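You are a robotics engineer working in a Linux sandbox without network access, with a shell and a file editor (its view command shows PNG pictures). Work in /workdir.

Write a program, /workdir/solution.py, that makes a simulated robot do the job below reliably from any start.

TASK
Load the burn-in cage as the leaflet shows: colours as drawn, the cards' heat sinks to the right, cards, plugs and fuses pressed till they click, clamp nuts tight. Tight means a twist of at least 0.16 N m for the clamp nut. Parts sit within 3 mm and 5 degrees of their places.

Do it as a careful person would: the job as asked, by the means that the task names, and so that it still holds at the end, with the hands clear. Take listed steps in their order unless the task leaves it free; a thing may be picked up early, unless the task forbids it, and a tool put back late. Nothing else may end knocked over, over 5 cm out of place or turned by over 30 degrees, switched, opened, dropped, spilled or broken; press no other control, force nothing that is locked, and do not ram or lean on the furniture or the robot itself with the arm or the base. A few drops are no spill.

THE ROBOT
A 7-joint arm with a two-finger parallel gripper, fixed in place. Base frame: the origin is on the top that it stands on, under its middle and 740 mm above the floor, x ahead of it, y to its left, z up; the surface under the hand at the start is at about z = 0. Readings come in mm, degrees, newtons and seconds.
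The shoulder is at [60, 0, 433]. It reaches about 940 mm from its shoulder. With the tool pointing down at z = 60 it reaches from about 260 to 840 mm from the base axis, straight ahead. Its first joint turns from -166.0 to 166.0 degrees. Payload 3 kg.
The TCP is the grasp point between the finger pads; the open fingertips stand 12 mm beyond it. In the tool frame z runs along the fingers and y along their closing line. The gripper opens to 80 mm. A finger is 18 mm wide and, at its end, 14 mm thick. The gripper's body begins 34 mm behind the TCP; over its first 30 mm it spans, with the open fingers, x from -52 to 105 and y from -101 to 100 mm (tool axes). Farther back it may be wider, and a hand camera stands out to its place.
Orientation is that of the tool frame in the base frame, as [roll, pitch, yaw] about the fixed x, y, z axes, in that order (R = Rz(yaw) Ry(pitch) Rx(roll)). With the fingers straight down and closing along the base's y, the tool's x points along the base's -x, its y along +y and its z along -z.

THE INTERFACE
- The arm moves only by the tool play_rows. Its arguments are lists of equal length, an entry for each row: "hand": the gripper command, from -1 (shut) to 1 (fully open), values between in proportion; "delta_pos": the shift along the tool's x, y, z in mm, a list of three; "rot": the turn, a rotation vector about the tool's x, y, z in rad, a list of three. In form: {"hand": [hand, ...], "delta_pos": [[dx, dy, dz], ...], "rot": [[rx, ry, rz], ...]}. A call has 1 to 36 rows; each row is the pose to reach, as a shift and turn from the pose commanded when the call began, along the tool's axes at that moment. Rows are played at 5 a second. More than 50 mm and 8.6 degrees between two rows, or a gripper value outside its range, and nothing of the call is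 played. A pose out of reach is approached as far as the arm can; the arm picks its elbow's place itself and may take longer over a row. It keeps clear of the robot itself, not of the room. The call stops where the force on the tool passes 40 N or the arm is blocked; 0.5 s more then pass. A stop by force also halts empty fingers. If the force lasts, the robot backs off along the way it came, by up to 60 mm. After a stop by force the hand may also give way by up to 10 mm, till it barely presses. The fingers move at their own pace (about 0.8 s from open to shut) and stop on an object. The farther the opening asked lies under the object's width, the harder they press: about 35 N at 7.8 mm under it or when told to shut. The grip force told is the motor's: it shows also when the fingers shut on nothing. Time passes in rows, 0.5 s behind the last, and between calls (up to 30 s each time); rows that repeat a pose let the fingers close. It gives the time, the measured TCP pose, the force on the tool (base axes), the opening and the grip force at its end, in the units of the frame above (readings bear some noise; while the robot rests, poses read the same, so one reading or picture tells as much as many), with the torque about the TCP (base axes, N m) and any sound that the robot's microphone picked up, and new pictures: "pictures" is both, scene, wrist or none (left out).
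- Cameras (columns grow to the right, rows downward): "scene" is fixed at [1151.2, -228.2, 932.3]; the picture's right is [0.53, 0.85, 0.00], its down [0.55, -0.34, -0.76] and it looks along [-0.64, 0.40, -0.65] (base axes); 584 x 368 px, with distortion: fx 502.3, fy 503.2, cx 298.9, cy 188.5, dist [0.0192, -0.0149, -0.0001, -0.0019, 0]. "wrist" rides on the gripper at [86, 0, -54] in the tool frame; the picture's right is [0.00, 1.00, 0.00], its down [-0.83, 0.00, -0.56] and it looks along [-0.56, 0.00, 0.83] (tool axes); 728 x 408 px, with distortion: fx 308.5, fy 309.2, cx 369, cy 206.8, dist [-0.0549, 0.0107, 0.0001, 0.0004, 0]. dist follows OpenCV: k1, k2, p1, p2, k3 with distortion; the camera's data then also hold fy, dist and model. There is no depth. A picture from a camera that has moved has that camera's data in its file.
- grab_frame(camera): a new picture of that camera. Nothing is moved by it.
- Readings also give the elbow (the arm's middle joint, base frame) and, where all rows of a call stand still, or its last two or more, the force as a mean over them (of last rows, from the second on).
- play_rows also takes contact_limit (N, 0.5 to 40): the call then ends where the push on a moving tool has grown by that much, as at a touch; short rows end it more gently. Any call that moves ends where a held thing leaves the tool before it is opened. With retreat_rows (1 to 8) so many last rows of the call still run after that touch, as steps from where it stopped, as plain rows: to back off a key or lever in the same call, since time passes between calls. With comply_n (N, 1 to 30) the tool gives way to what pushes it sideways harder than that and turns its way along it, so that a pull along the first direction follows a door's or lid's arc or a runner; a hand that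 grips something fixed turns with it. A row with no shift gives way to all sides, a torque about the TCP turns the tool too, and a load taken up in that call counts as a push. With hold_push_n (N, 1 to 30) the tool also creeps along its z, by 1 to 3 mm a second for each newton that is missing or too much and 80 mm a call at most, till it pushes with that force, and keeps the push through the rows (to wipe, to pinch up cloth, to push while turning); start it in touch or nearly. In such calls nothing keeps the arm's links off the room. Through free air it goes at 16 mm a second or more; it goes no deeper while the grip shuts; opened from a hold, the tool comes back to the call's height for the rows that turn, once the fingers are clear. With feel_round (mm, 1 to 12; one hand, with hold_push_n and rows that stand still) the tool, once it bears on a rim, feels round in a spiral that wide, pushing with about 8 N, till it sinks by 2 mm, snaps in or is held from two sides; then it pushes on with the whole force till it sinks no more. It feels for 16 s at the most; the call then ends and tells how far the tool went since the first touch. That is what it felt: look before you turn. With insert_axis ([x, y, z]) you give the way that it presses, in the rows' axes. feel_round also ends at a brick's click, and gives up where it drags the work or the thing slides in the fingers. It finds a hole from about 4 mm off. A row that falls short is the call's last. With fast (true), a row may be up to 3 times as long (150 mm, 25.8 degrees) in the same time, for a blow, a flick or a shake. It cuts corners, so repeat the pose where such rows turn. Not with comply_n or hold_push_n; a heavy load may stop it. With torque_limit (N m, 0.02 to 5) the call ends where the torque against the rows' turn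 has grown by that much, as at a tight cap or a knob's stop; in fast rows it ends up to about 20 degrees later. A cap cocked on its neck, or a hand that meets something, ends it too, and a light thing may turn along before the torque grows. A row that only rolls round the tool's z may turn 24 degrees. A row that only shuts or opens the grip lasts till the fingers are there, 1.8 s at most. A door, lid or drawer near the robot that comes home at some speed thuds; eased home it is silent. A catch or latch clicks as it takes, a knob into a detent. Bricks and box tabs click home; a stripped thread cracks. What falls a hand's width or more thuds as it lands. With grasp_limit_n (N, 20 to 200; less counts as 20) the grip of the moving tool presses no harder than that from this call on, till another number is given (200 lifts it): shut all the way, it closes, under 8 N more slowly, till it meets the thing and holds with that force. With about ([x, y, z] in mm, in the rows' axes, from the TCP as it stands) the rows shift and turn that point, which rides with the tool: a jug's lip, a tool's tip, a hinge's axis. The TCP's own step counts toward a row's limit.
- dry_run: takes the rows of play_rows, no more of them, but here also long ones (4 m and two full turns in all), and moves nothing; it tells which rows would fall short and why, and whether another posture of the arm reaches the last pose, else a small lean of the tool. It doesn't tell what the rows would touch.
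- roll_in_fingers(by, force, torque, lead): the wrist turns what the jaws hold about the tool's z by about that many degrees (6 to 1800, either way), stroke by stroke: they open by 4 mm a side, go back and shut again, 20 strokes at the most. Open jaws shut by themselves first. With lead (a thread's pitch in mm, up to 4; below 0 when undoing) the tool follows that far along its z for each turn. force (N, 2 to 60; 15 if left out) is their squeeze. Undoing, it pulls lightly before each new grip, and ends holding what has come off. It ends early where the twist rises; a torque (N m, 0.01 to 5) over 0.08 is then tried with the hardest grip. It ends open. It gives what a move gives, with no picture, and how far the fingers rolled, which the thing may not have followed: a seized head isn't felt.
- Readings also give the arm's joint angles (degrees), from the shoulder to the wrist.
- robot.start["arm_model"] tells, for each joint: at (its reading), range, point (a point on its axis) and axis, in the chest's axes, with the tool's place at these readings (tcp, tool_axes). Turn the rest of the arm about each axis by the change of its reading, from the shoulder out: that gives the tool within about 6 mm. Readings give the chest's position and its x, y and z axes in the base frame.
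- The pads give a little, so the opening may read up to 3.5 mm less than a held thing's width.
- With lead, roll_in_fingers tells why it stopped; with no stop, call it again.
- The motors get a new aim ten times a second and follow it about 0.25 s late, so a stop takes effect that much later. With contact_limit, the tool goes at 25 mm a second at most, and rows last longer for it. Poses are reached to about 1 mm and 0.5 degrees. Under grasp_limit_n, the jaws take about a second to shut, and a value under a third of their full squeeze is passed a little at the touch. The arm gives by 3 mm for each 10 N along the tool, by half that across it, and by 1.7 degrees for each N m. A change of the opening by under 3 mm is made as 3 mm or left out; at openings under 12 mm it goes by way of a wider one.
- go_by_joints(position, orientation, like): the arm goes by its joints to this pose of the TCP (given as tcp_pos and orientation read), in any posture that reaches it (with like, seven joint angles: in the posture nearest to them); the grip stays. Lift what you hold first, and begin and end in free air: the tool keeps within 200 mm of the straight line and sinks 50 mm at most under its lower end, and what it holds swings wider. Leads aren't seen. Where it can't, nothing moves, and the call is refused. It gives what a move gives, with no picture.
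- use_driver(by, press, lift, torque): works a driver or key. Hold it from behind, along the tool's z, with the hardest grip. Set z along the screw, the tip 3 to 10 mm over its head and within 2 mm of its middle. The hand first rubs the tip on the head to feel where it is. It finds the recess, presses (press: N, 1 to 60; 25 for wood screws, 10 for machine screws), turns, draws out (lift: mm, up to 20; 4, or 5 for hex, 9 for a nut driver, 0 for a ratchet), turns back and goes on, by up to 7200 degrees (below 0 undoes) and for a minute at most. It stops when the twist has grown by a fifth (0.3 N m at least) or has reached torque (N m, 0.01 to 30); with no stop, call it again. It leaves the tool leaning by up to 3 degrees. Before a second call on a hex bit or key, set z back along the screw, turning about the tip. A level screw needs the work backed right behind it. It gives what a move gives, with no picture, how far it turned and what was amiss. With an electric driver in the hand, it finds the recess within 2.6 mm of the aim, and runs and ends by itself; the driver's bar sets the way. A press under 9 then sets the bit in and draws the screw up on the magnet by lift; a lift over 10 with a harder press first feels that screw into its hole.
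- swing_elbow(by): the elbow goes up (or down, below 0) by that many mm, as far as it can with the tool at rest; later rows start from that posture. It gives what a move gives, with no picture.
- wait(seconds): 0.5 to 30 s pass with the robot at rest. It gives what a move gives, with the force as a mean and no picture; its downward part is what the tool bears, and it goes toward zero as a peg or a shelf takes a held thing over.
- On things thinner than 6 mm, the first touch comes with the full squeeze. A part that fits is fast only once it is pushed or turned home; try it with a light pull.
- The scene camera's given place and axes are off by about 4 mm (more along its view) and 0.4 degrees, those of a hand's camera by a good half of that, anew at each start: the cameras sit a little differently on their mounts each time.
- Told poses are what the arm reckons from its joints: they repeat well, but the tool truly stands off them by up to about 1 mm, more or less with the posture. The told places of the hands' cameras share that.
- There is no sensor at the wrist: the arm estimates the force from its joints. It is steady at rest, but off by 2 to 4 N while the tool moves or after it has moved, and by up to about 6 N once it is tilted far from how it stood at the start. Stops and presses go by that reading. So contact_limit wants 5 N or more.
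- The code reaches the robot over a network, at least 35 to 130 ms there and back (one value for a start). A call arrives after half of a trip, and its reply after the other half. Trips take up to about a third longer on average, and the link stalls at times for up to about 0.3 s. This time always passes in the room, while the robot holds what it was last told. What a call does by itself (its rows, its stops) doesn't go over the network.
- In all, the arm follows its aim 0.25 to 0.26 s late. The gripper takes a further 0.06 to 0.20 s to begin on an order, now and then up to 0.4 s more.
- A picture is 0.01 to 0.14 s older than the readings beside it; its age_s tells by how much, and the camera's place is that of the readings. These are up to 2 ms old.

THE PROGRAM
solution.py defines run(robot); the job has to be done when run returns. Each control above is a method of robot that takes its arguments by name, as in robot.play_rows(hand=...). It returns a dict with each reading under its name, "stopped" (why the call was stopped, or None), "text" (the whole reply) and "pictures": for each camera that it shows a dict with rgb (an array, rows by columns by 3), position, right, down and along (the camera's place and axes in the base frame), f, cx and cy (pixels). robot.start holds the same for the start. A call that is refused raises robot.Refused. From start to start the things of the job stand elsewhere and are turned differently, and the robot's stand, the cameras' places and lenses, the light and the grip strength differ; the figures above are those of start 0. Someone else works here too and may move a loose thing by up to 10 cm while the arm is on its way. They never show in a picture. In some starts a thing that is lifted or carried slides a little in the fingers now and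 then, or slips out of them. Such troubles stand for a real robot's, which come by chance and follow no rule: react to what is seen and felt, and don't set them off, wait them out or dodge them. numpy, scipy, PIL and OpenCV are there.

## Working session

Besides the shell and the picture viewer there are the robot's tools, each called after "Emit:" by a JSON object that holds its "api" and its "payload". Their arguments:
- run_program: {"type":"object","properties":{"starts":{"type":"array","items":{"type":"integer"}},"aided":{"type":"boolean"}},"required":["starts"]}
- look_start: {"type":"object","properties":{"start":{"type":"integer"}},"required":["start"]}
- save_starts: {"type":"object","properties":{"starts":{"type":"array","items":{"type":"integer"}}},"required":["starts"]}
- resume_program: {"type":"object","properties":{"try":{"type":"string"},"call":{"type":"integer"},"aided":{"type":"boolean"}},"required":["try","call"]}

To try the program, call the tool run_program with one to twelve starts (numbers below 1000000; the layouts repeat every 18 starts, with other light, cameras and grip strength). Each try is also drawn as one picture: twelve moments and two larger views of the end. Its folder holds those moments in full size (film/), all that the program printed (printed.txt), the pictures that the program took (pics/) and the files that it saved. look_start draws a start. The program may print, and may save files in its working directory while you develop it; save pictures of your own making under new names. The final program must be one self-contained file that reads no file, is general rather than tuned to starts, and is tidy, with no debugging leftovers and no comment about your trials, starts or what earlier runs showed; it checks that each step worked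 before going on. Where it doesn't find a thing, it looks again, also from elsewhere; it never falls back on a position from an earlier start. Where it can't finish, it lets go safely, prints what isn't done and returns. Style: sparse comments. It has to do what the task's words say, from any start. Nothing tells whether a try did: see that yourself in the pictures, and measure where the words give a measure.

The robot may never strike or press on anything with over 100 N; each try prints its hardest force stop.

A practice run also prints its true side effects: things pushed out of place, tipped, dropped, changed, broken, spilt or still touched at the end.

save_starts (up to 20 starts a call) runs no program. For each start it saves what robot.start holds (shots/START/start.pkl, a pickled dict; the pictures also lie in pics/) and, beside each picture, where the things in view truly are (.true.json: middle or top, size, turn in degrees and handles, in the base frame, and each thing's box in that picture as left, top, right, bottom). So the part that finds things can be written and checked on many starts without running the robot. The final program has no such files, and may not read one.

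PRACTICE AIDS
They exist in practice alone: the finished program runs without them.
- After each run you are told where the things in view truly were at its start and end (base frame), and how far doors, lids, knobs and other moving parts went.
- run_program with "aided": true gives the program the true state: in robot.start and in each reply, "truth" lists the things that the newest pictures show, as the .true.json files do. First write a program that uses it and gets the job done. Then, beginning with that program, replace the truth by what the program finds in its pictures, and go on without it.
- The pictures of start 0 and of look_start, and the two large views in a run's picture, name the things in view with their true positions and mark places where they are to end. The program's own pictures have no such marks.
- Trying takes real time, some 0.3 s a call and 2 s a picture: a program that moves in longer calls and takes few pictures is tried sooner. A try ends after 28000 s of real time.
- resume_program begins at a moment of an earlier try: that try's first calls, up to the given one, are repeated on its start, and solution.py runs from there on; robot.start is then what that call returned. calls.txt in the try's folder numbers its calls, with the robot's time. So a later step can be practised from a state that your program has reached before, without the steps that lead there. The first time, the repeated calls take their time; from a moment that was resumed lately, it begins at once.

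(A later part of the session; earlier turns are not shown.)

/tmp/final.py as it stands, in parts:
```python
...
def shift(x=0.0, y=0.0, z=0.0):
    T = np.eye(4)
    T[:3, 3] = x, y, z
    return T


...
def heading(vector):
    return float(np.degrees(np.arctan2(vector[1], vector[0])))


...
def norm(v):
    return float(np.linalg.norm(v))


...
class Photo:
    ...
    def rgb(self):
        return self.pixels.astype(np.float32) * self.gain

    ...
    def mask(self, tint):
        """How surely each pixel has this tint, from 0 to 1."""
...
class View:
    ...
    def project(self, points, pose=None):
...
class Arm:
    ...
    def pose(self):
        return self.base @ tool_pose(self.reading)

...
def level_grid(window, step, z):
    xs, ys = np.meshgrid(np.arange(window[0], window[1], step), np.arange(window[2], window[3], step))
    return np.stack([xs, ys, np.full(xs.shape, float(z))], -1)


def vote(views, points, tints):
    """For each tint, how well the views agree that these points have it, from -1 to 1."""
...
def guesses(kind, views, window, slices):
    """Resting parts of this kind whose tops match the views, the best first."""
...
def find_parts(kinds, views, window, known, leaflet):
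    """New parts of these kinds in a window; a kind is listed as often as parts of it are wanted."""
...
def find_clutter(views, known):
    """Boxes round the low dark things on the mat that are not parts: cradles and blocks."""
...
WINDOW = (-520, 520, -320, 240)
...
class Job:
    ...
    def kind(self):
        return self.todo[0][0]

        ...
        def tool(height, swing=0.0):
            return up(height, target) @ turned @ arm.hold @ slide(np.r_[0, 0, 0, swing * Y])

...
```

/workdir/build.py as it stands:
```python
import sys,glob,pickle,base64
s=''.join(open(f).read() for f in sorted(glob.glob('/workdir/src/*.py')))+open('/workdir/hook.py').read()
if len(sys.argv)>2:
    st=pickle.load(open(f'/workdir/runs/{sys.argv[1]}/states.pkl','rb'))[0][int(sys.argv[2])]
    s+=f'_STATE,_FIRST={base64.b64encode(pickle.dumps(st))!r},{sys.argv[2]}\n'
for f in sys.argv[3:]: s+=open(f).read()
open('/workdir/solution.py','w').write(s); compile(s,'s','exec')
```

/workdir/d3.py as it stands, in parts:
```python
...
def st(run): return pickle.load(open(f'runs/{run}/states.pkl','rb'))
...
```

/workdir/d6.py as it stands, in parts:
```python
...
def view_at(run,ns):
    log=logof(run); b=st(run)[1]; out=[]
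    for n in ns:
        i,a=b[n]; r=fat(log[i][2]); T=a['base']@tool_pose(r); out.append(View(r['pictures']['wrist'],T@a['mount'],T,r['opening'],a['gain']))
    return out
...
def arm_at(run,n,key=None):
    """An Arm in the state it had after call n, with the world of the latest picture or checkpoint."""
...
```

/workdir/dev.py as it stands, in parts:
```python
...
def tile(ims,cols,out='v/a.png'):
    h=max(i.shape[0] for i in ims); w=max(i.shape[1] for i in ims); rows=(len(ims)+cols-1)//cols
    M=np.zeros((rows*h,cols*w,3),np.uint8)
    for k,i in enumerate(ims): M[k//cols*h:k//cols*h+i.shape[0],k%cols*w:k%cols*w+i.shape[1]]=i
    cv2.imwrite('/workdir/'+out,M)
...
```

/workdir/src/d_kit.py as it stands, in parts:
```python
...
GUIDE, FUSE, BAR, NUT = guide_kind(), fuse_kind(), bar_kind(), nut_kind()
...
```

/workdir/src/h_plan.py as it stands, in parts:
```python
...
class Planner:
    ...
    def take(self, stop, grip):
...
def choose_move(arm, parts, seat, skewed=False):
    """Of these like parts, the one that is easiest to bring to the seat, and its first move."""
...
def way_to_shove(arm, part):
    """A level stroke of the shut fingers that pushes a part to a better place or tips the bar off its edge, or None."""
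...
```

View /workdir/v/a.png

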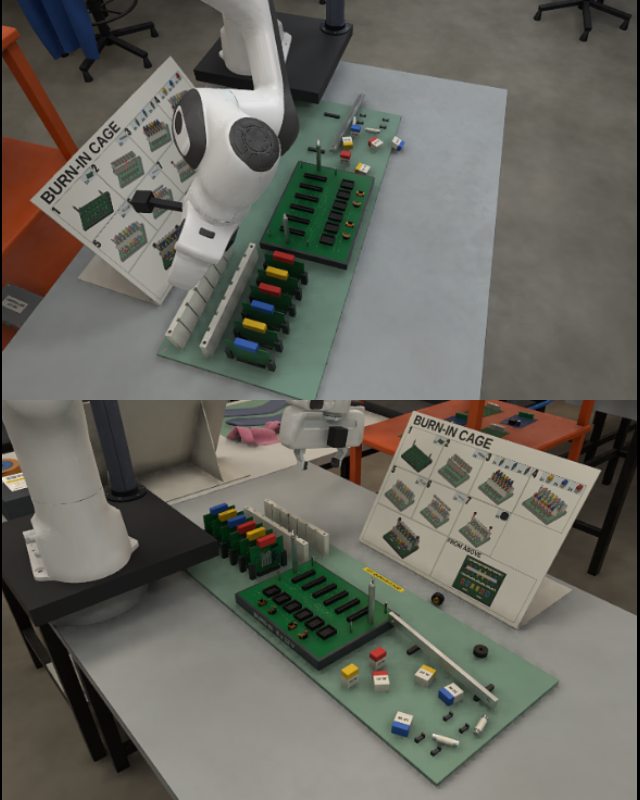

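```bash
cd /workdir && cat > d31.py <<'EOF'
from d6 import *
import dev,time
dev.note=lambda *a:print('#',*a)
for run,lo,hi in (('025_start240',133,184),('025_start248',104,158)):
    b=st(run)[1]
    ns=[n for n in sorted(b) if lo<=n<=hi]
    vs=view_at(run,ns); arm=arm_at(run,hi); arm.failures=[]
    known=[p for p in arm.parts if p.kind is not BAR]
    known+=find_parts([GUIDE],vs,WINDOW,known,arm.fixtures['leaflet'])
    print(run,len(vs),[(p.kind.name,p.pose[:3,3].round()) for p in known if p.kind is GUIDE])
    for g in guesses(BAR,vs,WINDOW,{})[:8]: print('  guess',g.pose[:3,3].round(),round(heading(g.pose[:,0])),g.pose[2,:3].round(2),round(g.score,2))
    t=time.time()
    found=find_parts([BAR],vs,WINDOW,known,arm.fixtures['leaflet'])
    print(time.time()-t)
    for p in found:
        print(p.pose[:3,3],p.pose[2,:3],heading(p.pose[:,0]),p.score,p.askew)
        arm.parts=known+found; arm.fixtures['clutter']=find_clutter(vs,arm.parts)
        print(choose_move(arm,[p],shift(0,37,119)),choose_move(arm,[p],shift(0,37,119),True))
        m=way_to_shove(arm,p); print(m and (m.cost,m.take.tool[:3,3],m.put.tool[:3,3]))
EOF
python3 build.py && python3 d31.py; cat src/h_plan.py
```

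```text
025_start240 22 [('guide', array([-258.,   96.,   33.])), ('guide', array([-258.,  152.,   33.]))]
  guess [-252.   92.   20.] 0 [0. 0. 1.] 0.32
  guess [-264.   92.   20.] 0 [0. 0. 1.] 0.32
5.392545223236084
025_start248 23 [('guide', array([-258.,   96.,   33.])), ('guide', array([-258.,  152.,   33.]))]
  guess [-252.  156.   20.] 0 [0. 0. 1.] 0.49
  guess [-264.  156.   20.] 0 [0. 0. 1.] 0.49
  guess [-264.   92.   20.] 0 [0. 0. 1.] 0.48
  guess [-252.   92.   20.] 0 [0. 0. 1.] 0.48
  guess [-256.   92.   12.] 0 [0. 0. 1.] 0.41
  guess [-254.  158.   12.] 0 [0. 0. 1.] 0.39
  guess [-266.  158.   12.] 0 [0. 0. 1.] 0.39
  guess [-264.  160.   17.] 0 [0. 1. 0.] 0.38
6.967473745346069


# ---------------------------------------------------------------- choosing grips

REGRIP_COST, FAILURE_COST = 14.0, 10.0
SKEWS = list(itertools.product(both_ways(12, 24), both_ways(12, 24)))[1:]


class Stance:
    """The hand round a part at a pose: the grip, the arm's joints and how wide the fingers may open."""

    def __init__(self, grip, pose, joints, opening, cost):
        self.grip, self.pose, self.joints, self.opening, self.cost = grip, pose, joints, opening, cost
        self.tool = pose @ grip.pose


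def cheapest(options):
    return min(filter(None, options), key=lambda option: option.cost, default=None)


def swept(boxes, tool, heights):
    """Boxes that ride on the tool, at these heights on its way down to a pose."""
    return np.concatenate([carry(backed(height, tool), boxes) for height in heights])


def stance(arm, grip, pose, obstacles, cost=0.0, width=None):
    """How well the hand can come down on a part in this grip and leave again, or None."""
    tool, width = pose @ grip.pose, width or grip.width
    if tool[2, 2] > -0.45 or abs(tool[2, 1]) > 0.75:
        return None
    low = clearance(carry(tool, HAND_BOXES), GROUND_BOXES)
    if low < 4 or clearance(carry(tool, finger_boxes(width + 4)), GROUND_BOXES) < 0.8:
        return None
    near = obstacles[clearance(box((-30, -30, -10), (30, 30, 60), shift(*tool[:3, 3]))[None], obstacles, each=True) < 150]
    low = min(low, clearance(swept(HAND_BOXES, tool, (0, 30, 70)), np.concatenate([near, carry(arm.base, TRUNK_BOXES)])))
    if low < 3:
        return None
    room, spare = -1.0, 0.0
    for play in (5.0, 3.5, 2.5, 1.5) if width else (0.0,):
        if (play or 5) > room:
            fingers = swept(finger_boxes(width + 2 * play), tool, (0, 14, 28, 50))
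            room, spare = max((room, spare), (min(clearance(fingers, near), play or 5), play))
    found = room > 0.3 and arm.posture(tool)
    above = found and arm.posture(backed(60, tool), found[0])
    if not above:
        return None
    if clearance(arm_boxes([arm.shoulder @ f for f in link_frames(found[0])]), np.concatenate([obstacles, GROUND_BOXES])) < 10:
        return None
    cost += grip.cost + (found[1] + above[1]) / 2 + 8 * (1 + tool[2, 2]) + 12 * tool[2, 1] ** 2
    cost += 8 * max(0, 1 - room / 4) ** 2 + 8 * max(0, 1 - low / 14) ** 2 + max(0, np.abs(above[0] - found[0]).max() - 30) / 10
    cost += FAILURE_COST * sum(np.all(np.array(gap(tool, failed)) < (6, 12)) for failed in arm.failures)
    return Stance(grip, pose, found[0], width + 2 * spare, cost)


def grips_as_it_lies(part, skews=((0, 0),)):
    """Grips from about above for a part in any pose; skews (roll, yaw) turn the closing line off square."""
    kind, down, found = part.kind, -part.pose[2, :3], []
    for (point, square, width, depth), (roll, yaw) in itertools.product(kind.holds, skews):
        closing = apply(turn(down, yaw) @ turn(unit(np.cross(square, down)), roll), square)
        skew = np.sqrt(max(0, 1 - (closing @ square) ** 2))
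        if abs(closing @ down) < (0.6 if roll else 0.75):
            for lean in both_ways(15, 30, 45):
                along = apply(turn(closing, lean), unit(down - closing * (closing @ down)))
                cost = 3 + 4 * (width < 3) + 6 * (depth < 2) + 25 * skew
                final = kind.name in ("guide", "card", "bar") and skew < 0.01 and depth >= 2
                squaring = shift(*point) @ turn(unit(np.cross(closing, square)), np.degrees(np.arcsin(skew))) @ shift(*np.negative(point))
                for grip in pinch(point + depth * along, closing, along, width * (closing @ square) + 14 * skew, cost, final):
                    grip.settled = Grip(squaring @ grip.pose, width, cost, final)
                    found.append(grip)
    return [grip for grip in found
            if clearance(swept(finger_boxes(grip.width + 2), part.pose @ grip.pose, (0, 12, 25, 40)), part.boxes) > 0.4
            and clearance(swept(HAND_BOXES, part.pose @ grip.pose, (0, 30)), part.boxes) > 4]


def taking(arm, kind, grip, pose, obstacles, skews=(0,)):
    """The best stance to pick a part up; in a skewed one, the closing fingers turn the part."""
    options = []
    for same, skew in itertools.product(kind.same, skews):
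        across = kind.span(grip.pose[:3, 0]) * abs(np.sin(np.radians(skew)))
        width = grip.width * np.cos(np.radians(skew)) + across
        options.append(stance(arm, grip, about(pose, np.r_[0, 0, 0, 0, 0, skew]) @ same, obstacles, abs(skew) / 3, width))
    return cheapest(options)


def putting(arm, kind, grip, pose, obstacles):
    """The best stance to set a part down on the mat; it settles from a slight tilt, a card from a steep one."""
    options = []
    for same in kind.same:
        start = pose @ same
        closing = (start @ grip.pose)[:3, 1]
        if kind.name == "card" and abs(closing[2]) < 0.6:
            start = about(start, np.r_[0, 0, 0, unit(np.cross(Z, closing)) * np.degrees(np.arcsin(closing[2]))])
        along = (start @ grip.pose)[:3, 2]
        for tilt in {"card": (0, 10, 35, 55, 68, 75), "guide": (0,)}.get(kind.name, (0, 10)):
            if not tilt or along[2] > -0.87:
                tilted = about(start, np.r_[0, 0, 0, unit(np.cross(Z, along)) * tilt])
                rise = apply(pose, kind.shape.corners)[:, 2].min() - apply(tilted, kind.shape.corners)[:, 2].min()
                aside = unit(along * (1, 1, 0)) * 40 * (1 - np.cos(np.radians(tilt)))
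                options.append(stance(arm, grip, shift(*aside + rise * Z) @ tilted, obstacles, tilt / 10))
    return cheapest(options)


def free_spots(part, obstacles, count=6):
    """Open places on the mat, or on the table just in front of it, where a part can be set down."""
    size = min(part.kind.span(unit(np.ones(3))) / 2, 45)
    points = level_grid(MAT, 15, MAT_Z).reshape(-1, 3)
    front = np.array([(x, MAT[2] - size - 15, 0) for x in np.arange(MAT[0], MAT[1], 30)])
    points = np.vstack([points[inside(points, MAT) > size + 8], front])
    room = np.array([clearance(box((-1, -1, 0), (1, 1, 60), shift(*point))[None], obstacles) for point in points])
    worth = np.minimum(room, size + 60) - np.linalg.norm(points - part.pose[:3, 3], axis=1) / 14 + 3 * points[:, 2]
    worth[room < size + 10] = -np.inf
    spots = []
    while len(spots) < count and np.isfinite(worth.max()):
        spots.append(points[np.argmax(worth)])
        worth[np.linalg.norm(points - spots[-1], axis=1) < max(55, 2 * size)] = -np.inf
    return spots


class Move:
    """One carry of a part, to its seat or to a place where it will rest and be gripped anew."""

    def __init__(self, cost, take, put, rest):
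        self.cost, self.take, self.put, self.rest = cost, take, put, rest


class Planner:
    """Finds the cheapest chain of grips that brings a part to its seat."""

    def __init__(self, arm, part, seat, skewed=False):
        self.arm, self.part, self.kind, self.seat, self.skewed = arm, part, part.kind, seat, skewed
        self.obstacles = arm.obstacles(without=part)
        for name in ("take", "when_held", "floor", "when_lying"):
            setattr(self, name, functools.cache(getattr(self, name)))

    def stops(self):
        yaws = range(0, 180 if self.kind in (FUSE, BAR) else 360, 30)
        rests = [turn(Z, yaw) @ rest for rest in self.kind.lays for yaw in yaws if not (self.kind is NUT and yaw and abs(rest[2, 2]) > 0.5)]
        poses = [Part(self.kind, shift(*spot) @ rest) for spot in free_spots(self.part, self.obstacles) for rest in rests]
        return [p.pose for p in poses if clearance(p.boxes, self.obstacles) > 6 and np.ptp(ground(p.blocker[1])) < 1]

    def first_grips(self):
        """The usual grips, and others too if the part lies askew or those do not reach it."""
        if self.skewed:
            return grips_as_it_lies(self.part, SKEWS)
        if not self.part.askew and any(self.take(None, grip) for grip in self.kind.grips):
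            return self.kind.grips
        return self.kind.grips + grips_as_it_lies(self.part)

    def take(self, stop, grip):
        if stop is not None:
            return taking(self.arm, self.kind, grip, self.stops[stop], self.obstacles)
        if grip not in self.kind.grips:
            return stance(self.arm, grip, self.part.pose, self.obstacles)
        found = taking(self.arm, self.kind, grip, self.part.pose, self.obstacles)
        if not found and self.kind.name == "plug" and not grip.final and (self.part.pose @ grip.pose)[2, 2] < -0.9:
            found = taking(self.arm, self.kind, grip, self.part.pose, self.obstacles, (-25, -14, 14, 25))
        return found

    def when_held(self, grip, regrips):
        if not regrips:
            ways = itertools.product(enumerate(self.kind.releases), self.kind.same if grip.final else [])
            put = cheapest(stance(self.arm, grip, up(height, self.seat) @ same, self.obstacles, 5 * k) for (k, height), same in ways)
            return put and Move(put.cost, None, put, None)
        best, floor = None, self.floor(regrips)
        for stop, rest in enumerate(self.stops):
            detour = norm(rest[:3, 3] - self.part.pose[:3, 3]) / 80
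            steep = self.kind.name == "card" or any((rest @ same @ grip.pose)[2, 2] < -0.45 for same in self.kind.same)
            if steep and floor + detour + 2 < (best.cost if best else np.inf):
                then = self.when_lying(stop, regrips - 1)
                if then and REGRIP_COST + detour + then.cost < (best.cost if best else np.inf):
                    put = putting(self.arm, self.kind, grip, rest, self.obstacles)
                    best = cheapest([best, put and Move(put.cost + REGRIP_COST + detour + then.cost, None, put, rest)])
        return best

    def floor(self, regrips):
        """The least that a held part's way can cost with so many regrips."""
        best = cheapest(self.when_held(grip, 0) for grip in self.kind.grips)
        return best.cost + (REGRIP_COST + 5 * (regrips > 1)) * regrips if best else np.inf

    def when_lying(self, stop, regrips):
        """The first move from a stop, or with None from where the part is, with just so many regrips."""
        best, ways = None, self.first_grips if stop is None else self.kind.grips
        takes = [self.take(stop, grip) for grip in ways if regrips or self.when_held(grip.settled, 0)]
        for rank, take in enumerate(sorted(filter(None, takes), key=lambda take: take.cost)):
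            if not best or take.cost + self.floor(regrips) < best.cost and (rank < 12 or not regrips):
                then = self.when_held(take.grip.settled, regrips)
                best = cheapest([best, then and Move(take.cost + then.cost, take, then.put, then.rest)])
        return best

    def ways_to_lay_down(self, grip):
        """Moves that only free the hand, one for each free place; at need, the part is let go just over the ground."""
        for drop in (0, 4, 10):
            moves = []
            for _, rests in itertools.groupby(self.stops, key=lambda rest: tuple(rest[:2, 3])):
                puts = [(putting(self.arm, self.kind, grip, up(drop, rest), self.obstacles), rest) for rest in rests]
                moves.append(cheapest(put and Move(put.cost, None, put, rest) for put, rest in puts))
            if any(moves):
                break
        return sorted(filter(None, moves), key=lambda move: move.cost)


def choose_move(arm, parts, seat, skewed=False):
    """Of these like parts, the one that is easiest to bring to the seat, and its first move."""
    planners, best = [Planner(arm, part, seat, skewed) for part in parts], (None, None)
    for regrips in range(4):
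        for planner in planners:
            if best[1] and (best[1].cost < planner.floor(regrips) + 3 * regrips or regrips > 1 and planner.kind.name == "card"):
                continue
            move = planner.when_lying(None, regrips)
            if move and not (best[1] and best[1].cost <= move.cost):
                best = planner.part, move
    return best


def shove_goals(arm, part, obstacles):
    """Shifts along the ground, with a cost each, that leave a part where it can be gripped or has more room."""
    ways, goals = part.kind.grips + grips_as_it_lies(part), []
    least = np.minimum(clearance(part.boxes, obstacles, each=True), 1) - 4
    lengthwise = heading(part.pose[:, 0 if abs(part.pose[2, 0]) < 0.7 else 1])
    for bearing in lengthwise + np.arange(0, 360, 30):
        for length in range(30, 241, 30):
            way = apply(turn(Z, bearing), X * length)
            pose, room = shift(*way) @ part.pose, clearance(carry(shift(*way), part.boxes), obstacles)
            if inside(pose[:3, 3], MAT) < min(inside(part.pose[:3, 3], MAT) - 5, 0):
                break
            cost = length / 15 - min(room, 30) / 2 + abs(norm((pose - arm.shoulder)[:2, 3]) - 520) / 10
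            passed = np.concatenate([carry(shift(*way - unit(way) * back), part.boxes) for back in (0, 10, 20)])
            if np.any(clearance(passed, obstacles, each=True) < least):
                goals += [(cost + 20, way)] * (length == 30)
                break
            stances = filter(None, (stance(arm, grip, pose, obstacles) for grip in ways))
            goals.append((cost - 6 * len(list(itertools.islice(stances, 6))), way))
    return goals


def topple_goals(part, obstacles):
    """The two ways for a part on its edge to fall, each with a cost."""
    ways = np.outer((16, -16), unit(part.pose[:3, 2] * (1, 1, 0)))
    return [(-min(clearance(carry(shift(*way), part.boxes), obstacles), 10), way) for way in ways]


def way_to_shove(arm, part):
    """A level stroke of the shut fingers that pushes a part to a better place or tips the bar off its edge, or None."""
    obstacles, best, on_edge = arm.obstacles(without=part), None, part.kind is BAR and abs(part.pose[2, 2]) < 0.6
    goals = topple_goals(part, obstacles) if on_edge else shove_goals(arm, part, obstacles)
    for cost, way in sorted(goals, key=lambda goal: goal[0]):
        for B, yaw, lean in itertools.product(part.boxes[:3], range(0, 360, 45), both_ways(25, 50)):
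            if best and best.cost <= cost:
                return best
            spot = np.r_[B[:2, 3], part.top - 4 if on_edge else max(B[2, 3] - 4, ground(B[:3, 3]) + 6)]
            grip = Grip(hand_down(spot, heading(way) + yaw, lean) @ shift(z=-12), 0, 0, False)
            fingers = swept(finger_boxes(0), grip.pose, (0, 30))
            start = next(d for d in range(-10, -300, -5) if clearance(carry(shift(*unit(way) * d), fingers), part.boxes) > 4)
            stops = start + np.linspace(0, norm(way) + 6, int(norm(way) / 20) + 2)
            stances = list(itertools.takewhile(bool, (stance(arm, grip, shift(*unit(way) * d), obstacles) for d in stops)))
            if len(stances) == len(stops) and clearance(swept(HAND_BOXES, stances[0].tool, (0, 30)), part.boxes) > 4:
                best = cheapest([best, Move(cost + max(s.cost for s in stances), stances[0], stances[-1], None)])
    return best
```

```bash
cd /workdir && sed -n 1,130p src/b_vision.py; cat d6.py
```

```text
# ---------------------------------------------------------------- pictures and model fitting

COLOURS, FAINT = ("red", "yellow", "blue"), ("white", "cream", "steel")
CONTRASTS = {
    "dark": (0.6, -1.0, 0.0), "green": (-0.9, 1.0, 0.0), "hole": (-0.2, -0.2, -0.2), "light": (0.4, 0.0, 0.3),
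    "red": (0.8, -0.9, 0.0), "yellow": (0.45, 0.35, -0.9), "blue": (-0.45, -0.45, 0.9),
    "cream": (1.1, -0.2, -0.8), "white": (1.1, -0.2, -0.8), "metal": (1.0, -1.1, 0.4), "steel": (0.4, 0.0, 0.3),
}


class Photo:
    """A picture's pixels and the layers made from them; only the latest layers are kept."""

    def __init__(self, pixels, gain):
        self.pixels, self.gain = pixels, np.float32(gain)

    @functools.lru_cache(8)
    def rgb(self):
        return self.pixels.astype(np.float32) * self.gain

    @functools.lru_cache(32)
    def map(self, tint):
        """A grey picture in which things of this tint stand out bright."""
        grey = np.ascontiguousarray(self.rgb() @ np.array(CONTRASTS[tint], np.float32))
        return cv2.GaussianBlur(grey, (0, 0), 1.0) if tint in ("cream", "white") else grey

    @functools.lru_cache(12)
    def purity(self, colour):
        """A colour's contrast as a share of the brightness, which shading leaves alone."""
        return cv2.GaussianBlur(self.map(colour) / (sum(cv2.split(self.rgb())) + 20), (0, 0), 0.8)

    @functools.lru_cache(40)
    def mask(self, tint):
        """How surely each pixel has this tint, from 0 to 1."""
        tint = {"white": "cream", "steel": "light"}.get(tint, tint)
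        red, green, blue = cv2.split(cv2.GaussianBlur(self.rgb(), (0, 0), 0.8))
        total = red + green + blue + 20
        verdure = (green - (red + blue) / 2) / (green + 8)
        if tint in ("light", "dark"):
            small = np.clip(cv2.resize(total, None, fx=0.25, fy=0.25, interpolation=cv2.INTER_AREA) / 3, 0, 255)
            around = 3.0 * cv2.resize(cv2.medianBlur(small.astype(np.uint8), 31), total.shape[::-1])
        masks = {
            "red": lambda: ramp((red - green) / total, 0.2, 0.3),
            "yellow": lambda: ramp((green - blue) / total, 0.12, 0.2) * ramp((red - green) / total, 0, 0.03),
            "blue": lambda: ramp((blue - red) / total, 0.14, 0.24),
            "cream": lambda: ramp((red - blue) / total, 0, 0.02) * ramp((red - blue) / total, 0.2, 0.12) * ramp(total, 130, 220),
            "light": lambda: ramp(total / around, 1.0, 1.2) * ramp(verdure, 0.1, 0.05),
            "dark": lambda: ramp(total / around, 0.9, 0.65) * ramp(verdure, 0.12, 0.07),
            "green": lambda: ramp(verdure, 0.25, 0.4),
            "mat": lambda: ramp(verdure, 0.04, 0.13)}
        return masks[tint]().astype(np.float32)


class View:
    """A photo with its camera's pose in the frame that the caller works in."""

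    def __init__(self, picture, pose, tool=None, opening=80.0, gain=1.0):
        self.photo = Photo(picture["rgb"], gain)
        self.pose, self.tool, self.opening = pose, tool, opening
        self.focal = np.array([picture["f"], picture.get("fy", picture["f"])], float)
        self.centre = np.array([picture["cx"], picture["cy"]], float)
        self.dist = np.array(picture.get("dist", np.zeros(5)), float)
        self.size = np.array(picture["rgb"].shape[1::-1])
        self.free = np.ones(picture["rgb"].shape[:2], np.uint8)
        if tool is not None:
            self.hide_fingers()

    @staticmethod
    def told_pose(picture):
        u, _, v = np.linalg.svd(np.array([picture[k] for k in ("right", "down", "along")], float).T)
        T = shift(*picture["position"])
        T[:3, :3] = u @ v
        return T

    def hide_fingers(self):
        half = self.opening / 2
        pad = [(x, half + y, z) for x in (-10, 10) for y in (-1, 15.5) for z in (-8, 13)]
        shank = [(x, half + y, z) for x in (-12, 12) for y, z in ((8, -7), (16, -7), (12, -35), (28, -22), (28, -35))]
        for part, side in itertools.product((pad, shank), (1, -1)):
            uv = self.project(apply(self.tool, np.array(part) * (1, side, 1)))
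            cv2.fillConvexPoly(self.free, cv2.convexHull(np.round(uv).astype(np.int32)), 0)

    def hide_box(self, B):
        pixels = np.stack(np.meshgrid(*(np.arange(1.5, n, 4) for n in self.size)), -1)
        rays, eye = self.rays(pixels) @ B[:3, :3] + 1e-9, (self.pose[:3, 3] - B[:3, 3]) @ B[:3, :3]
        near, far = (-np.sign(rays) * B[3, :3] - eye) / rays, (np.sign(rays) * B[3, :3] - eye) / rays
        missed = (near.max(1).clip(0) > far.min(1)).reshape(pixels.shape[:2]).astype(np.uint8)
        self.free &= cv2.resize(cv2.erode(missed, None), tuple(map(int, self.size)), interpolation=cv2.INTER_NEAREST)

    def without(self, groups):
        """A copy in which the hull of each group of points is hidden."""
        other = copy.copy(self)
        other.free = self.free.copy()
        for points in groups:
            if ((points - self.pose[:3, 3]) @ self.pose[:3, 2]).min() > 20:
                cv2.fillConvexPoly(other.free, cv2.convexHull(np.round(self.project(points)).astype(np.int32)), 0)
        other.free = cv2.erode(other.free, np.ones((5, 5), np.uint8))
        return other

    def project(self, points, pose=None):
        pose = self.pose if pose is None else pose
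        q = (np.asarray(points, float) - pose[:3, 3]) @ pose[:3, :3]
        x, y = (np.clip(q[..., k] / np.maximum(q[..., 2], 1.0), -2.5, 2.5) for k in (0, 1))
        k1, k2, p1, p2, k3 = self.dist
        r2 = x * x + y * y
        g = 1 + r2 * (k1 + r2 * (k2 + r2 * k3))
        u = x * g + 2 * p1 * x * y + p2 * (r2 + 2 * x * x)
        v = y * g + p1 * (r2 + 2 * y * y) + 2 * p2 * x * y
        return np.stack([u, v], -1) * self.focal + self.centre

    def rays(self, uv):
        K = np.array([[self.focal[0], 0, self.centre[0]], [0, self.focal[1], self.centre[1]], [0, 0, 1]])
        flat = cv2.undistortPoints(np.asarray(uv, float).reshape(-1, 1, 2), K, self.dist).reshape(-1, 2)
        return np.c_[flat, np.ones(len(flat))] @ self.pose[:3, :3].T

    def shows(self, uv, margin=3):
        inside = np.all((uv >= margin) & (uv <= self.size - 1 - margin), -1)
        ij = np.clip(np.round(uv), 0, self.size - 1).astype(int)
        return inside & (self.free[ij[..., 1], ij[..., 0]] > 0)


def ramp(values, zero, one):
    return np.clip((values - zero) / (one - zero), 0, 1)


def sample(image, uv):
    uv = np.asarray(uv, np.float32)
    grid = uv.reshape(-1, uv.shape[-2], 2)
    out = cv2.remap(image, grid, None, cv2.INTER_LINEAR, borderMode=cv2.BORDER_REPLICATE)
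    return out.reshape(uv.shape[:-1] + image.shape[2:])
from d3 import *
KINDS={k.label:k for k in [GUIDE,FUSE,BAR,NUT,*CARDS.values(),*PLUGS.values()]}
def state_at(run,n):
    b=st(run)[1]; return b[n][1]
def next_state(run,n):
    b=st(run)[1]; return b[min(k for k in b if k>n)][1]
def view_at(run,ns):
    log=logof(run); b=st(run)[1]; out=[]
    for n in ns:
        i,a=b[n]; r=fat(log[i][2]); T=a['base']@tool_pose(r); out.append(View(r['pictures']['wrist'],T@a['mount'],T,r['opening'],a['gain']))
    return out
def crop(v,P,h=45,size=400,items=()):
    return draw(v,items,size/(2*h),(P,h),.65)
def arm_at(run,n,key=None):
    """An Arm in the state it had after call n, with the world of the latest picture or checkpoint."""
    log=logof(run); cps,b=st(run); first=min(b); off=first-b[first][0]
    cands=[(k,0,v[1]) for k,v in b.items() if k<=n]+[(k,1,v['arm']) for k,v in cps.items() if k<=n]
    d=dict(max(cands,key=lambda c:c[:2])[2]) if cands else {}
    class R: start=fat(log[0][2])
    arm=Arm(R)
    if d:
        parts=[]
        for v in d.pop('parts'):
            p=Part(KINDS[v['kind']],v['pose']); vars(p).update({**v,'kind':p.kind}); parts.append(p)
        held=d.pop('held'); vars(arm).update(d); arm.parts=parts; arm.held=None if held is None else parts[held]
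    arm.reading=fat(log[n-off if b else n][2]); arm.aim=arm.pose
    return arm
```

```bash
cd /workdir && cat > d32.py <<'EOF'
from d6 import *
ims=[]
for run,lo,hi in (('025_start240',133,184),('025_start248',104,158)):
    b=st(run)[1]
    ns=[n for n in sorted(b) if lo<=n<=hi]
    vs=view_at(run,ns)
    vs=sorted(vs,key=lambda v:np.linalg.norm(v.project(np.array([[230,40,20.]]))[0]-(364,204))+1000*((np.array([230,40,20])-v.pose[:3,3])@v.pose[:3,2]<0))[:3]
    for v in vs:
        im=cv2.resize(v.photo.rgb[...,::-1].astype(np.uint8) if hasattr(v.photo,'rgb') else None,(560,314))
        m=cv2.resize((np.clip(v.photo.mask('steel'),0,1)*255).astype(np.uint8),(560,314))
        ims+= [im]
    for h in (20,):
        pts=level_grid((0,420,-150,240),1.0,h)
        m=vote(vs,pts,['steel'])['steel']
for v in vs: pass
tile(ims,3)
EOF
python3 d32.py
```

```text
Traceback (most recent call last):
  File "/workdir/d32.py", line 9, in <module>
    im=cv2.resize(v.photo.rgb[...,::-1].astype(np.uint8) if hasattr(v.photo,'rgb') else None,(560,314))
                  ~~~~~~~~~~~^^^^^^^^^^
TypeError: 'method' object is not subscriptable
```

```bash
cd /workdir && sed -i 's/v.photo.rgb\[...,::-1\].astype(np.uint8) if hasattr(v.photo,.rgb.) else None/v.photo.pixels[...,::-1].copy()/; s/ims+= \[im\]/ims+=[im,cv2.cvtColor(m,cv2.COLOR_GRAY2BGR)]/; s/\[:3\]$/[:2]/; s/tile(ims,3)/tile(ims,2)/' d32.py && python3 d32.py; sed -n 130,290p src/b_vision.py
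```

```text
    return out.reshape(uv.shape[:-1] + image.shape[2:])


def rectangle(x, y, half_x, half_y):
    return [(x - half_x, y - half_y), (x + half_x, y - half_y), (x + half_x, y + half_y), (x - half_x, y + half_y)]


def circle(x, y, radius, sides=12):
    return [(x + radius * np.cos(a), y + radius * np.sin(a)) for a in np.arange(sides) * 2 * np.pi / sides]


class Shape:
    """Convex prisms whose faces name the contrast that they show in, or two: in the shade and facing up."""

    def __init__(self):
        self.corners = np.zeros((0, 3))
        self.faces, self.tints, self.edges, self.solids, self.roundings = [], [], [], [], []

    def add(self, outline, z0, z1, top=None, sides=None, bottom=None, solid=True, pose=np.eye(4), rounding=0.0):
        n, c, f = len(outline), len(self.corners), len(self.faces)
        points = [(x, y, z) for z in (z0, z1) for x, y in outline]
        self.corners = np.vstack([self.corners, apply(pose, points)])
        for i in range(n):
            j = (i + 1) % n
            self.faces.append((c + i, c + j, c + n + j))
            self.edges += [(c + i, c + j, f + i, f + n + 1), (c + n + i, c + n + j, f + i, f + n),
                           (c + j, c + n + j, f + i, f + j)]
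        self.faces += [(c + n, c + n + 1, c + n + 2), (c + 2, c + 1, c)]
        self.tints += [sides] * n + [top, bottom]
        self.roundings += [rounding] * (n + 2)
        if solid:
            self.solids.append(slice(f, f + n + 2))
        return self

    def without(self, tint):
        other = copy.copy(self)
        other.tints = [None if name == tint else name for name in self.tints]
        return other

    def tints_when(self, normals):
        return [tint[int(normal[2] > 0.4)] if isinstance(tint, tuple) else tint for tint, normal in zip(self.tints, normals)]

    def planes(self, corners):
        a, b, c = corners[np.array(self.faces).T]
        normals = unit(np.cross(b - a, c - a))
        return normals, np.sum(normals * a, 1)

    def hides(self, corners, points, eye):
        normals, offsets = self.planes(corners)
        hidden = np.zeros(len(points), bool)
        for part in self.solids:
            depth = offsets[part] - 0.15 - points @ normals[part].T
            rate = (eye - points) @ normals[part].T
            t = depth / np.where(np.abs(rate) < 1e-9, 1e-9, rate)
            enter = np.where(rate < 0, t, 0).max(1).clip(0)
            hidden |= enter < np.where(rate >= 0, t, 1).min(1).clip(None, 1)
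        return hidden

    def outline(self, corners, view, eye_pose, spacing):
        """Points on the borders of the tinted faces that face the camera."""
        eye = eye_pose[:3, 3]
        normals, offsets = self.planes(corners)
        facing, tints = normals @ eye - offsets > 0, self.tints_when(normals)
        pixels = view.project(corners, eye_pose)
        found = []
        for i, j, f, g in self.edges:
            for a, b in ((f, g), (g, f)):
                if facing[a] and tints[a] and not (facing[b] and tints[b] == tints[a]):
                    count = int(np.clip(norm(pixels[i] - pixels[j]) / spacing, 1, 60))
                    out = unit(normals[b] - normals[a] * (normals[a] @ normals[b]))
                    inset = 0 * out
                    if self.roundings[a] and not facing[b]:
                        both = normals[a] + normals[b]
                        side = unit(np.cross(corners[j] - corners[i], corners[i] - eye))
                        inset = self.roundings[a] * (side * np.sign(side @ both) - both)
                    found += [(i, j, t, out, inset, tints[a]) for t in (np.arange(count) + 1) / (count + 1)]
        return [np.array(column) for column in zip(*found)]


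class Edges:
    """The model's border points in one view, matched with the picture's edges."""

    def __init__(self, shape, corners, view, eye_pose, reach, blockers=(), spacing=4.0):
        self.view, self.expected, self.count = view, 0, 0
        found = shape.outline(corners, view, eye_pose, spacing)
        if not found:
            return
        self.i, self.j, self.t, out, self.inset, tint = found
        points = self.points(corners)
        uv = view.project(points, eye_pose)
        along = unit(view.project(points + 0.3 * unit(corners[self.j] - corners[self.i]), eye_pose) - uv)
        normal = along[:, ::-1] * (1, -1)
        normal *= np.sign(np.sum(normal * (view.project(points + 0.3 * out, eye_pose) - uv), 1))[:, None]
        seen = view.shows(uv + 2 * normal) & view.shows(uv - 2 * normal)
        for other, its_corners in [(shape, corners), *blockers]:
            seen &= ~other.hides(its_corners, points - self.inset, eye_pose[:3, 3])
        steps = np.arange(-reach - 1.5, reach + 1.6, 0.5)
        lines = uv[:, None] + steps[:, None] * normal[:, None]
        fall = np.zeros((len(uv), len(steps) - 4), np.float32)
        possible = np.ones(fall.shape, bool)
        for name in set(tint):
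            mine, plain = tint == name, name == "any" or name in FAINT and reach <= 3
            image = view.photo.rgb() if plain else view.photo.map(name)
            profile = sum(sample(image, lines[mine] + s * along[mine, None]) for s in (-1, 0, 1)) / 3
            change = profile[:, :-4] - profile[:, 4:]
            fall[mine] = np.linalg.norm(change, axis=-1) / 2.5 if plain else change
            if name in COLOURS:
                within, beyond = (sample(view.photo.purity(name), lines[mine, 2:-2] + s * normal[mine, None]) for s in (-2.5, 2.5))
                possible[mine] = (within > 0.06) & (beyond < 0.75 * within)
        seen &= (tint != "any") | (reach <= 4)
        steps, rows = steps[2:-2], np.arange(len(uv))
        peaks = (fall[:, 1:-1] >= fall[:, :-2]) & (fall[:, 1:-1] > fall[:, 2:]) & possible[:, 1:-1]
        best = np.argmax(peaks * fall[:, 1:-1] / (1 + (steps[1:-1] / reach) ** 2), 1) + 1
        a, b, c = (fall[rows, best + k] for k in (-1, 0, 1))
        offset = steps[best] + 0.25 * np.clip((a - c) / np.minimum(a - 2 * b + c, -1e-6), -1, 1)
        keep = seen & peaks[rows, best - 1] & (b > 4)
        worth = np.where(np.isin(tint, COLOURS), 1.0, 0.5)
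        self.expected, self.count, self.worth = worth[seen].sum(), int(keep.sum()), worth[keep]
        self.i, self.j, self.t, self.inset, self.normal = (a[keep] for a in (self.i, self.j, self.t, self.inset, normal))
        self.target = (uv + offset[:, None] * normal)[keep]
        self.weight = np.clip(b[keep] / 18, 0, 1)

    def points(self, corners):
        return corners[self.i] + self.t[:, None] * (corners[self.j] - corners[self.i]) + self.inset

    def misses(self, corners, eye_pose):
        return np.sum((self.view.project(self.points(corners), eye_pose) - self.target) * self.normal, 1)


def fit(shape, views, state, spread, reaches, blockers=()):
    """Fits numbers x, which are about 0 within spread, to the views' edges.

    state(x) gives the shape's corners and the views' camera poses. Returns x and the share of
    the model's visible border that lies on an edge.
    """
    spread = np.asarray(spread, float)
    x, share = np.zeros(len(spread)), 0.0
    for reach in reaches:
        corners, eyes = state(x)
        matches = [Edges(shape, corners, v, eye, reach, blockers) for v, eye in zip(views, eyes)]
        if sum(m.count for m in matches) < 8:
            return x, 0.0

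        def misses(x):
            corners, eyes = state(x)
            return np.concatenate([m.misses(corners, eye) for m, eye in zip(matches, eyes) if m.count])

        strength = np.concatenate([m.weight for m in matches if m.count])
        r = misses(x)
        J = np.stack([(misses(x + 0.01 * e) - r) / 0.01 for e in np.eye(len(x))], 1)
        step = np.zeros(len(x))
        for scale in np.geomspace(reach, max(0.15 * reach, 0.5), 5):
            w = strength / (1 + ((r + J @ step) / scale) ** 2) ** 2 / max(1.0, scale)
            step = -np.linalg.solve((J.T * w) @ J + np.diag(spread ** -2), (J.T * w) @ r + x / spread ** 2)
        x = x + step
        worth = np.concatenate([m.worth for m in matches if m.count])
        share = float(worth[np.abs(r + J @ step) < 1.0].sum() / sum(m.expected for m in matches))
    return x, share
```

View /workdir/v/a.png

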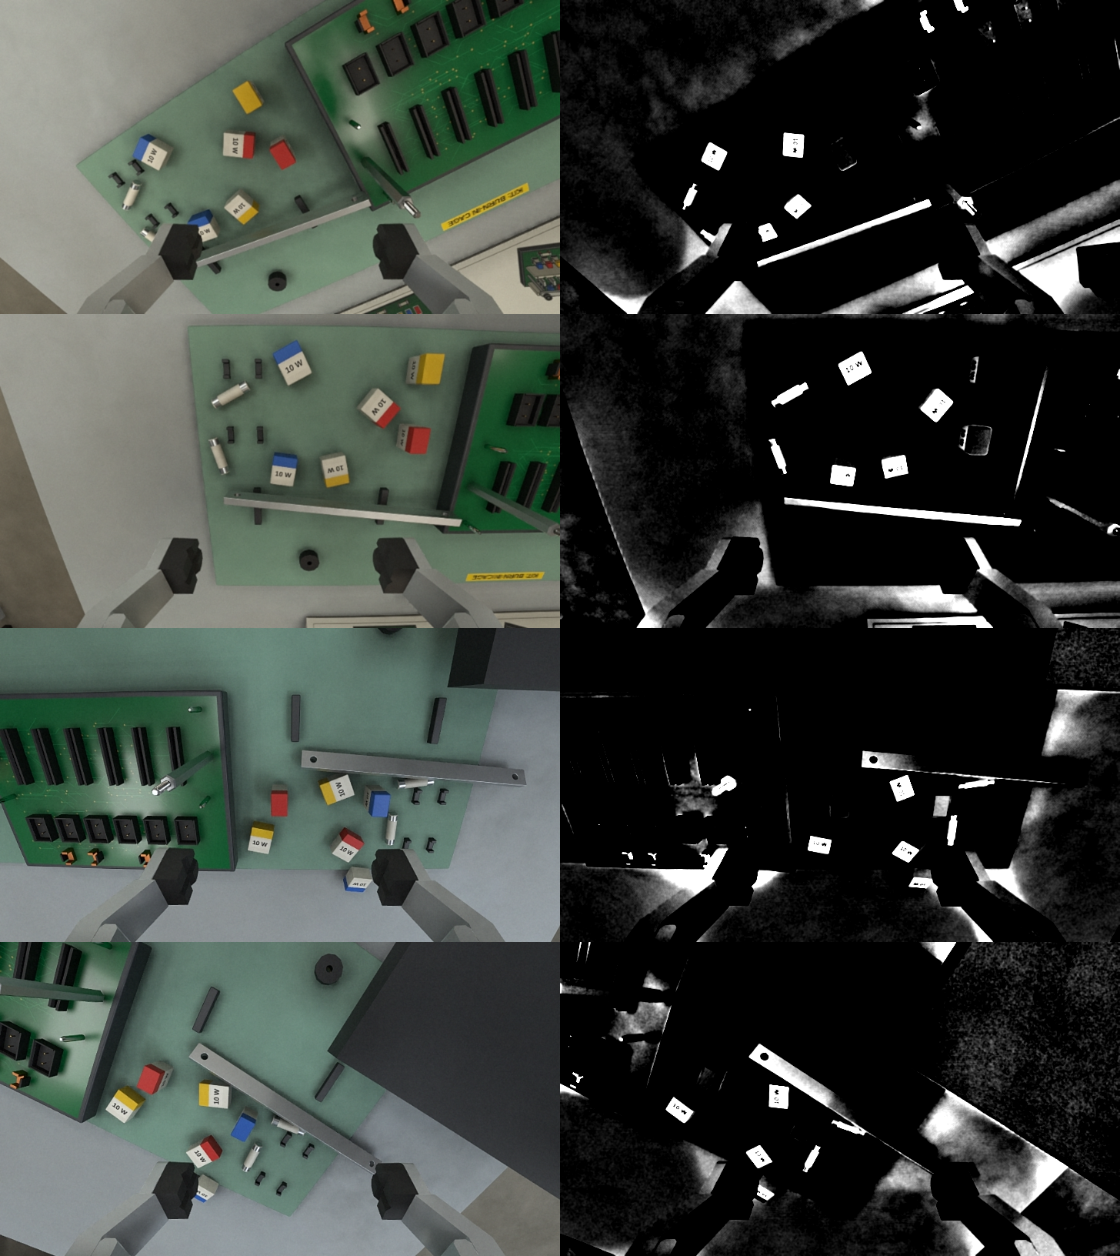

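```bash
cd /workdir && sed -n 1,60p src/f_find.py; cat ev_find.py | head -50; cat ed.py
```

```text
# ---------------------------------------------------------------- finding the board and the leaflet

def level_grid(window, step, z):
    xs, ys = np.meshgrid(np.arange(window[0], window[1], step), np.arange(window[2], window[3], step))
    return np.stack([xs, ys, np.full(xs.shape, float(z))], -1)


def vote(views, points, tints):
    """For each tint, how well the views agree that these points have it, from -1 to 1."""
    sums, count = {tint: 0 for tint in tints}, np.zeros(points.shape[:-1], np.float32)
    for view in views:
        uv = view.project(points)
        depth = (points - view.pose[:3, 3]) @ view.pose[:3, 2]
        weight = (view.shows(uv) * (depth > 20) * ramp(-unit(points - view.pose[:3, 3])[..., 2], 0.3, 0.9) ** 2).astype(np.float32)
        count += weight
        for tint in tints:
            sums[tint] = sums[tint] + weight * (2 * sample(view.photo.mask(tint), uv) - 1)
    return {tint: sums[tint] / (count + 0.02) for tint in tints}


def find_board(views, centre, span, step):
    """The board's rough pose, from the dark green of the board on the light green of the mat."""
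    window = (centre[0] - span, centre[0] + span, centre[1] - span, centre[1] + span)
    layers = []
    for z, tint, (x0, x1, y0, y1) in ((MAT_Z, "mat", MAT), (BOARD_Z, "green", (-120, 120, -90, 90))):
        seen = vote(views, level_grid(window, step, z), [tint])[tint]
        layers.append((seen, np.array([(x0, y0), (x1, y0), (x1, y1), (x0, y1)])))
    half, best = int(480 / step), (-np.inf, None)
    for yaw in np.arange(0, 360, 3.0):
        score = 0
        for seen, corners in layers:
            stencil = np.zeros((2 * half + 1, 2 * half + 1), np.float32)
            for border, value in ((30, -1), (0, 1)):
                outline = (corners + border * np.sign(corners)) @ turn(Z, yaw)[:2, :2].T / step + half
                cv2.fillConvexPoly(stencil, np.round(outline * 16).astype(np.int32), value, shift=4)
            score = score + cv2.filter2D(seen, -1, stencil / np.abs(stencil).sum(), borderType=cv2.BORDER_CONSTANT)
        _, top, _, (i, j) = cv2.minMaxLoc(score)
        if top > best[0]:
            best = top, shift(window[0] + i * step, window[2] + j * step) @ turn(Z, yaw)
    return best


def fit_board(views, spread, reaches, blockers=(), start=np.eye(4)):
    """The board's pose, the error of the camera's mount if spread has six numbers for that too, and the share seen."""
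    def poses(x):
        return start @ nudge(x), nudge(x[6:]) if len(x) > 6 else np.eye(4)

    def state(x):
        origin, error = poses(x)
        return apply(origin, BOARD.corners), [v.pose @ error for v in views]

    x, share = fit(BOARD, views, state, spread, reaches, blockers)
    return *poses(x), share


def reframe(arm, origin, views):
    origin = shift(*origin[:2, 3]) @ turn(Z, heading(origin[:, 0]))
    arm.move_frame(origin)
from d17 import *
import os, multiprocessing as mp
cv2.setNumThreads(1)
NAME={'guide':'card guide','card':'driver card','plug':'load plug','fuse':'cartridge fuse','bar':'hold-down bar','nut':'clamp nut'}
def first_views(run):
    cps,b=st(run); log=logof(run); n0=min(cps); a=cps[n0]['arm']; V=[]; truth=[]
    ks=[k for k in sorted(b) if k<=n0]
    for k in ks:
        r=fat(log[b[k][0]][2])
        for t in r.get('truth',[]):
            if not any(norm(np.subtract(t['centre'],u['centre']))<3 for u in truth): truth.append(t)
        if 'wrist' in r['pictures'] and 'cage' in b[k][1]['fixtures']:
            T=a['base']@tool_pose(r); v=View(r['pictures']['wrist'],T@a['mount'],T,r['opening'],a['gain']); v.hide_box(carry(a['base'],STAND_BOXES)[0]); V.append(v)
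    return V,a,truth,[KINDS[k] for k,_ in cps[n0]['todo']]
def one(run):
    V,a,truth,kinds=first_views(run); t0=time.process_time()
    parts=find_parts(kinds,V,WINDOW,[],a['fixtures']['leaflet']); out=[]
    for p in parts:
        ts=[t for t in truth if NAME[p.kind.name] in t['name'] and (p.kind.colour or '') in t['name']]
        e=min([apply(a['base'],t['centre'])-p.pose[:3,3] for t in ts],key=norm,default=np.ones(3)*99)
        out.append((p.kind.name,p.score,e,p.askew,p.pose[:3,3]))
    return run,out,time.process_time()-t0
if __name__=='__main__':
    runs=[r for r in sorted(os.listdir('runs')) if r[:3] in sys.argv[1].split(',') and os.path.exists(f'runs/{r}/states.pkl') and st(r)[0] and min(st(r)[0])<80]
    R=[]
    with mp.Pool(2) as p:
        for run,out,t in p.imap(one,runs):
            R+=out; print(run,len(out),round(t),*[f'{n}{P.round()}{s:.2f}e{e.round()}{"A"*k}'.replace(' ','').replace('.]',']') for n,s,e,k,P in out if norm(e)>3 or (k and n!='fuse' and n!='plug')])
    for name in NAME: print(name,np.percentile([r[1] for r in R if r[0]==name],(0,5,50)),np.percentile([norm(r[2]) for r in R if r[0]==name],(50,90)))
def sub(f,a,b,n=1):
    f=f if '/' in f or f.endswith('hook.py') else __import__('glob').glob(f'/workdir/src/{f}*.py')[0]
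    s=open(f).read(); assert s.count(a)>=1,(f,a); open(f,'w').write(s.replace(a,b,n))
def between(f,a,b,new):
    f=__import__('glob').glob(f'/workdir/src/{f}*.py')[0]
    s=open(f).read(); i=s.index(a); j=len(s) if b is None else s.index(b,i+1); open(f,'w').write(s[:i]+new+s[j:])
```

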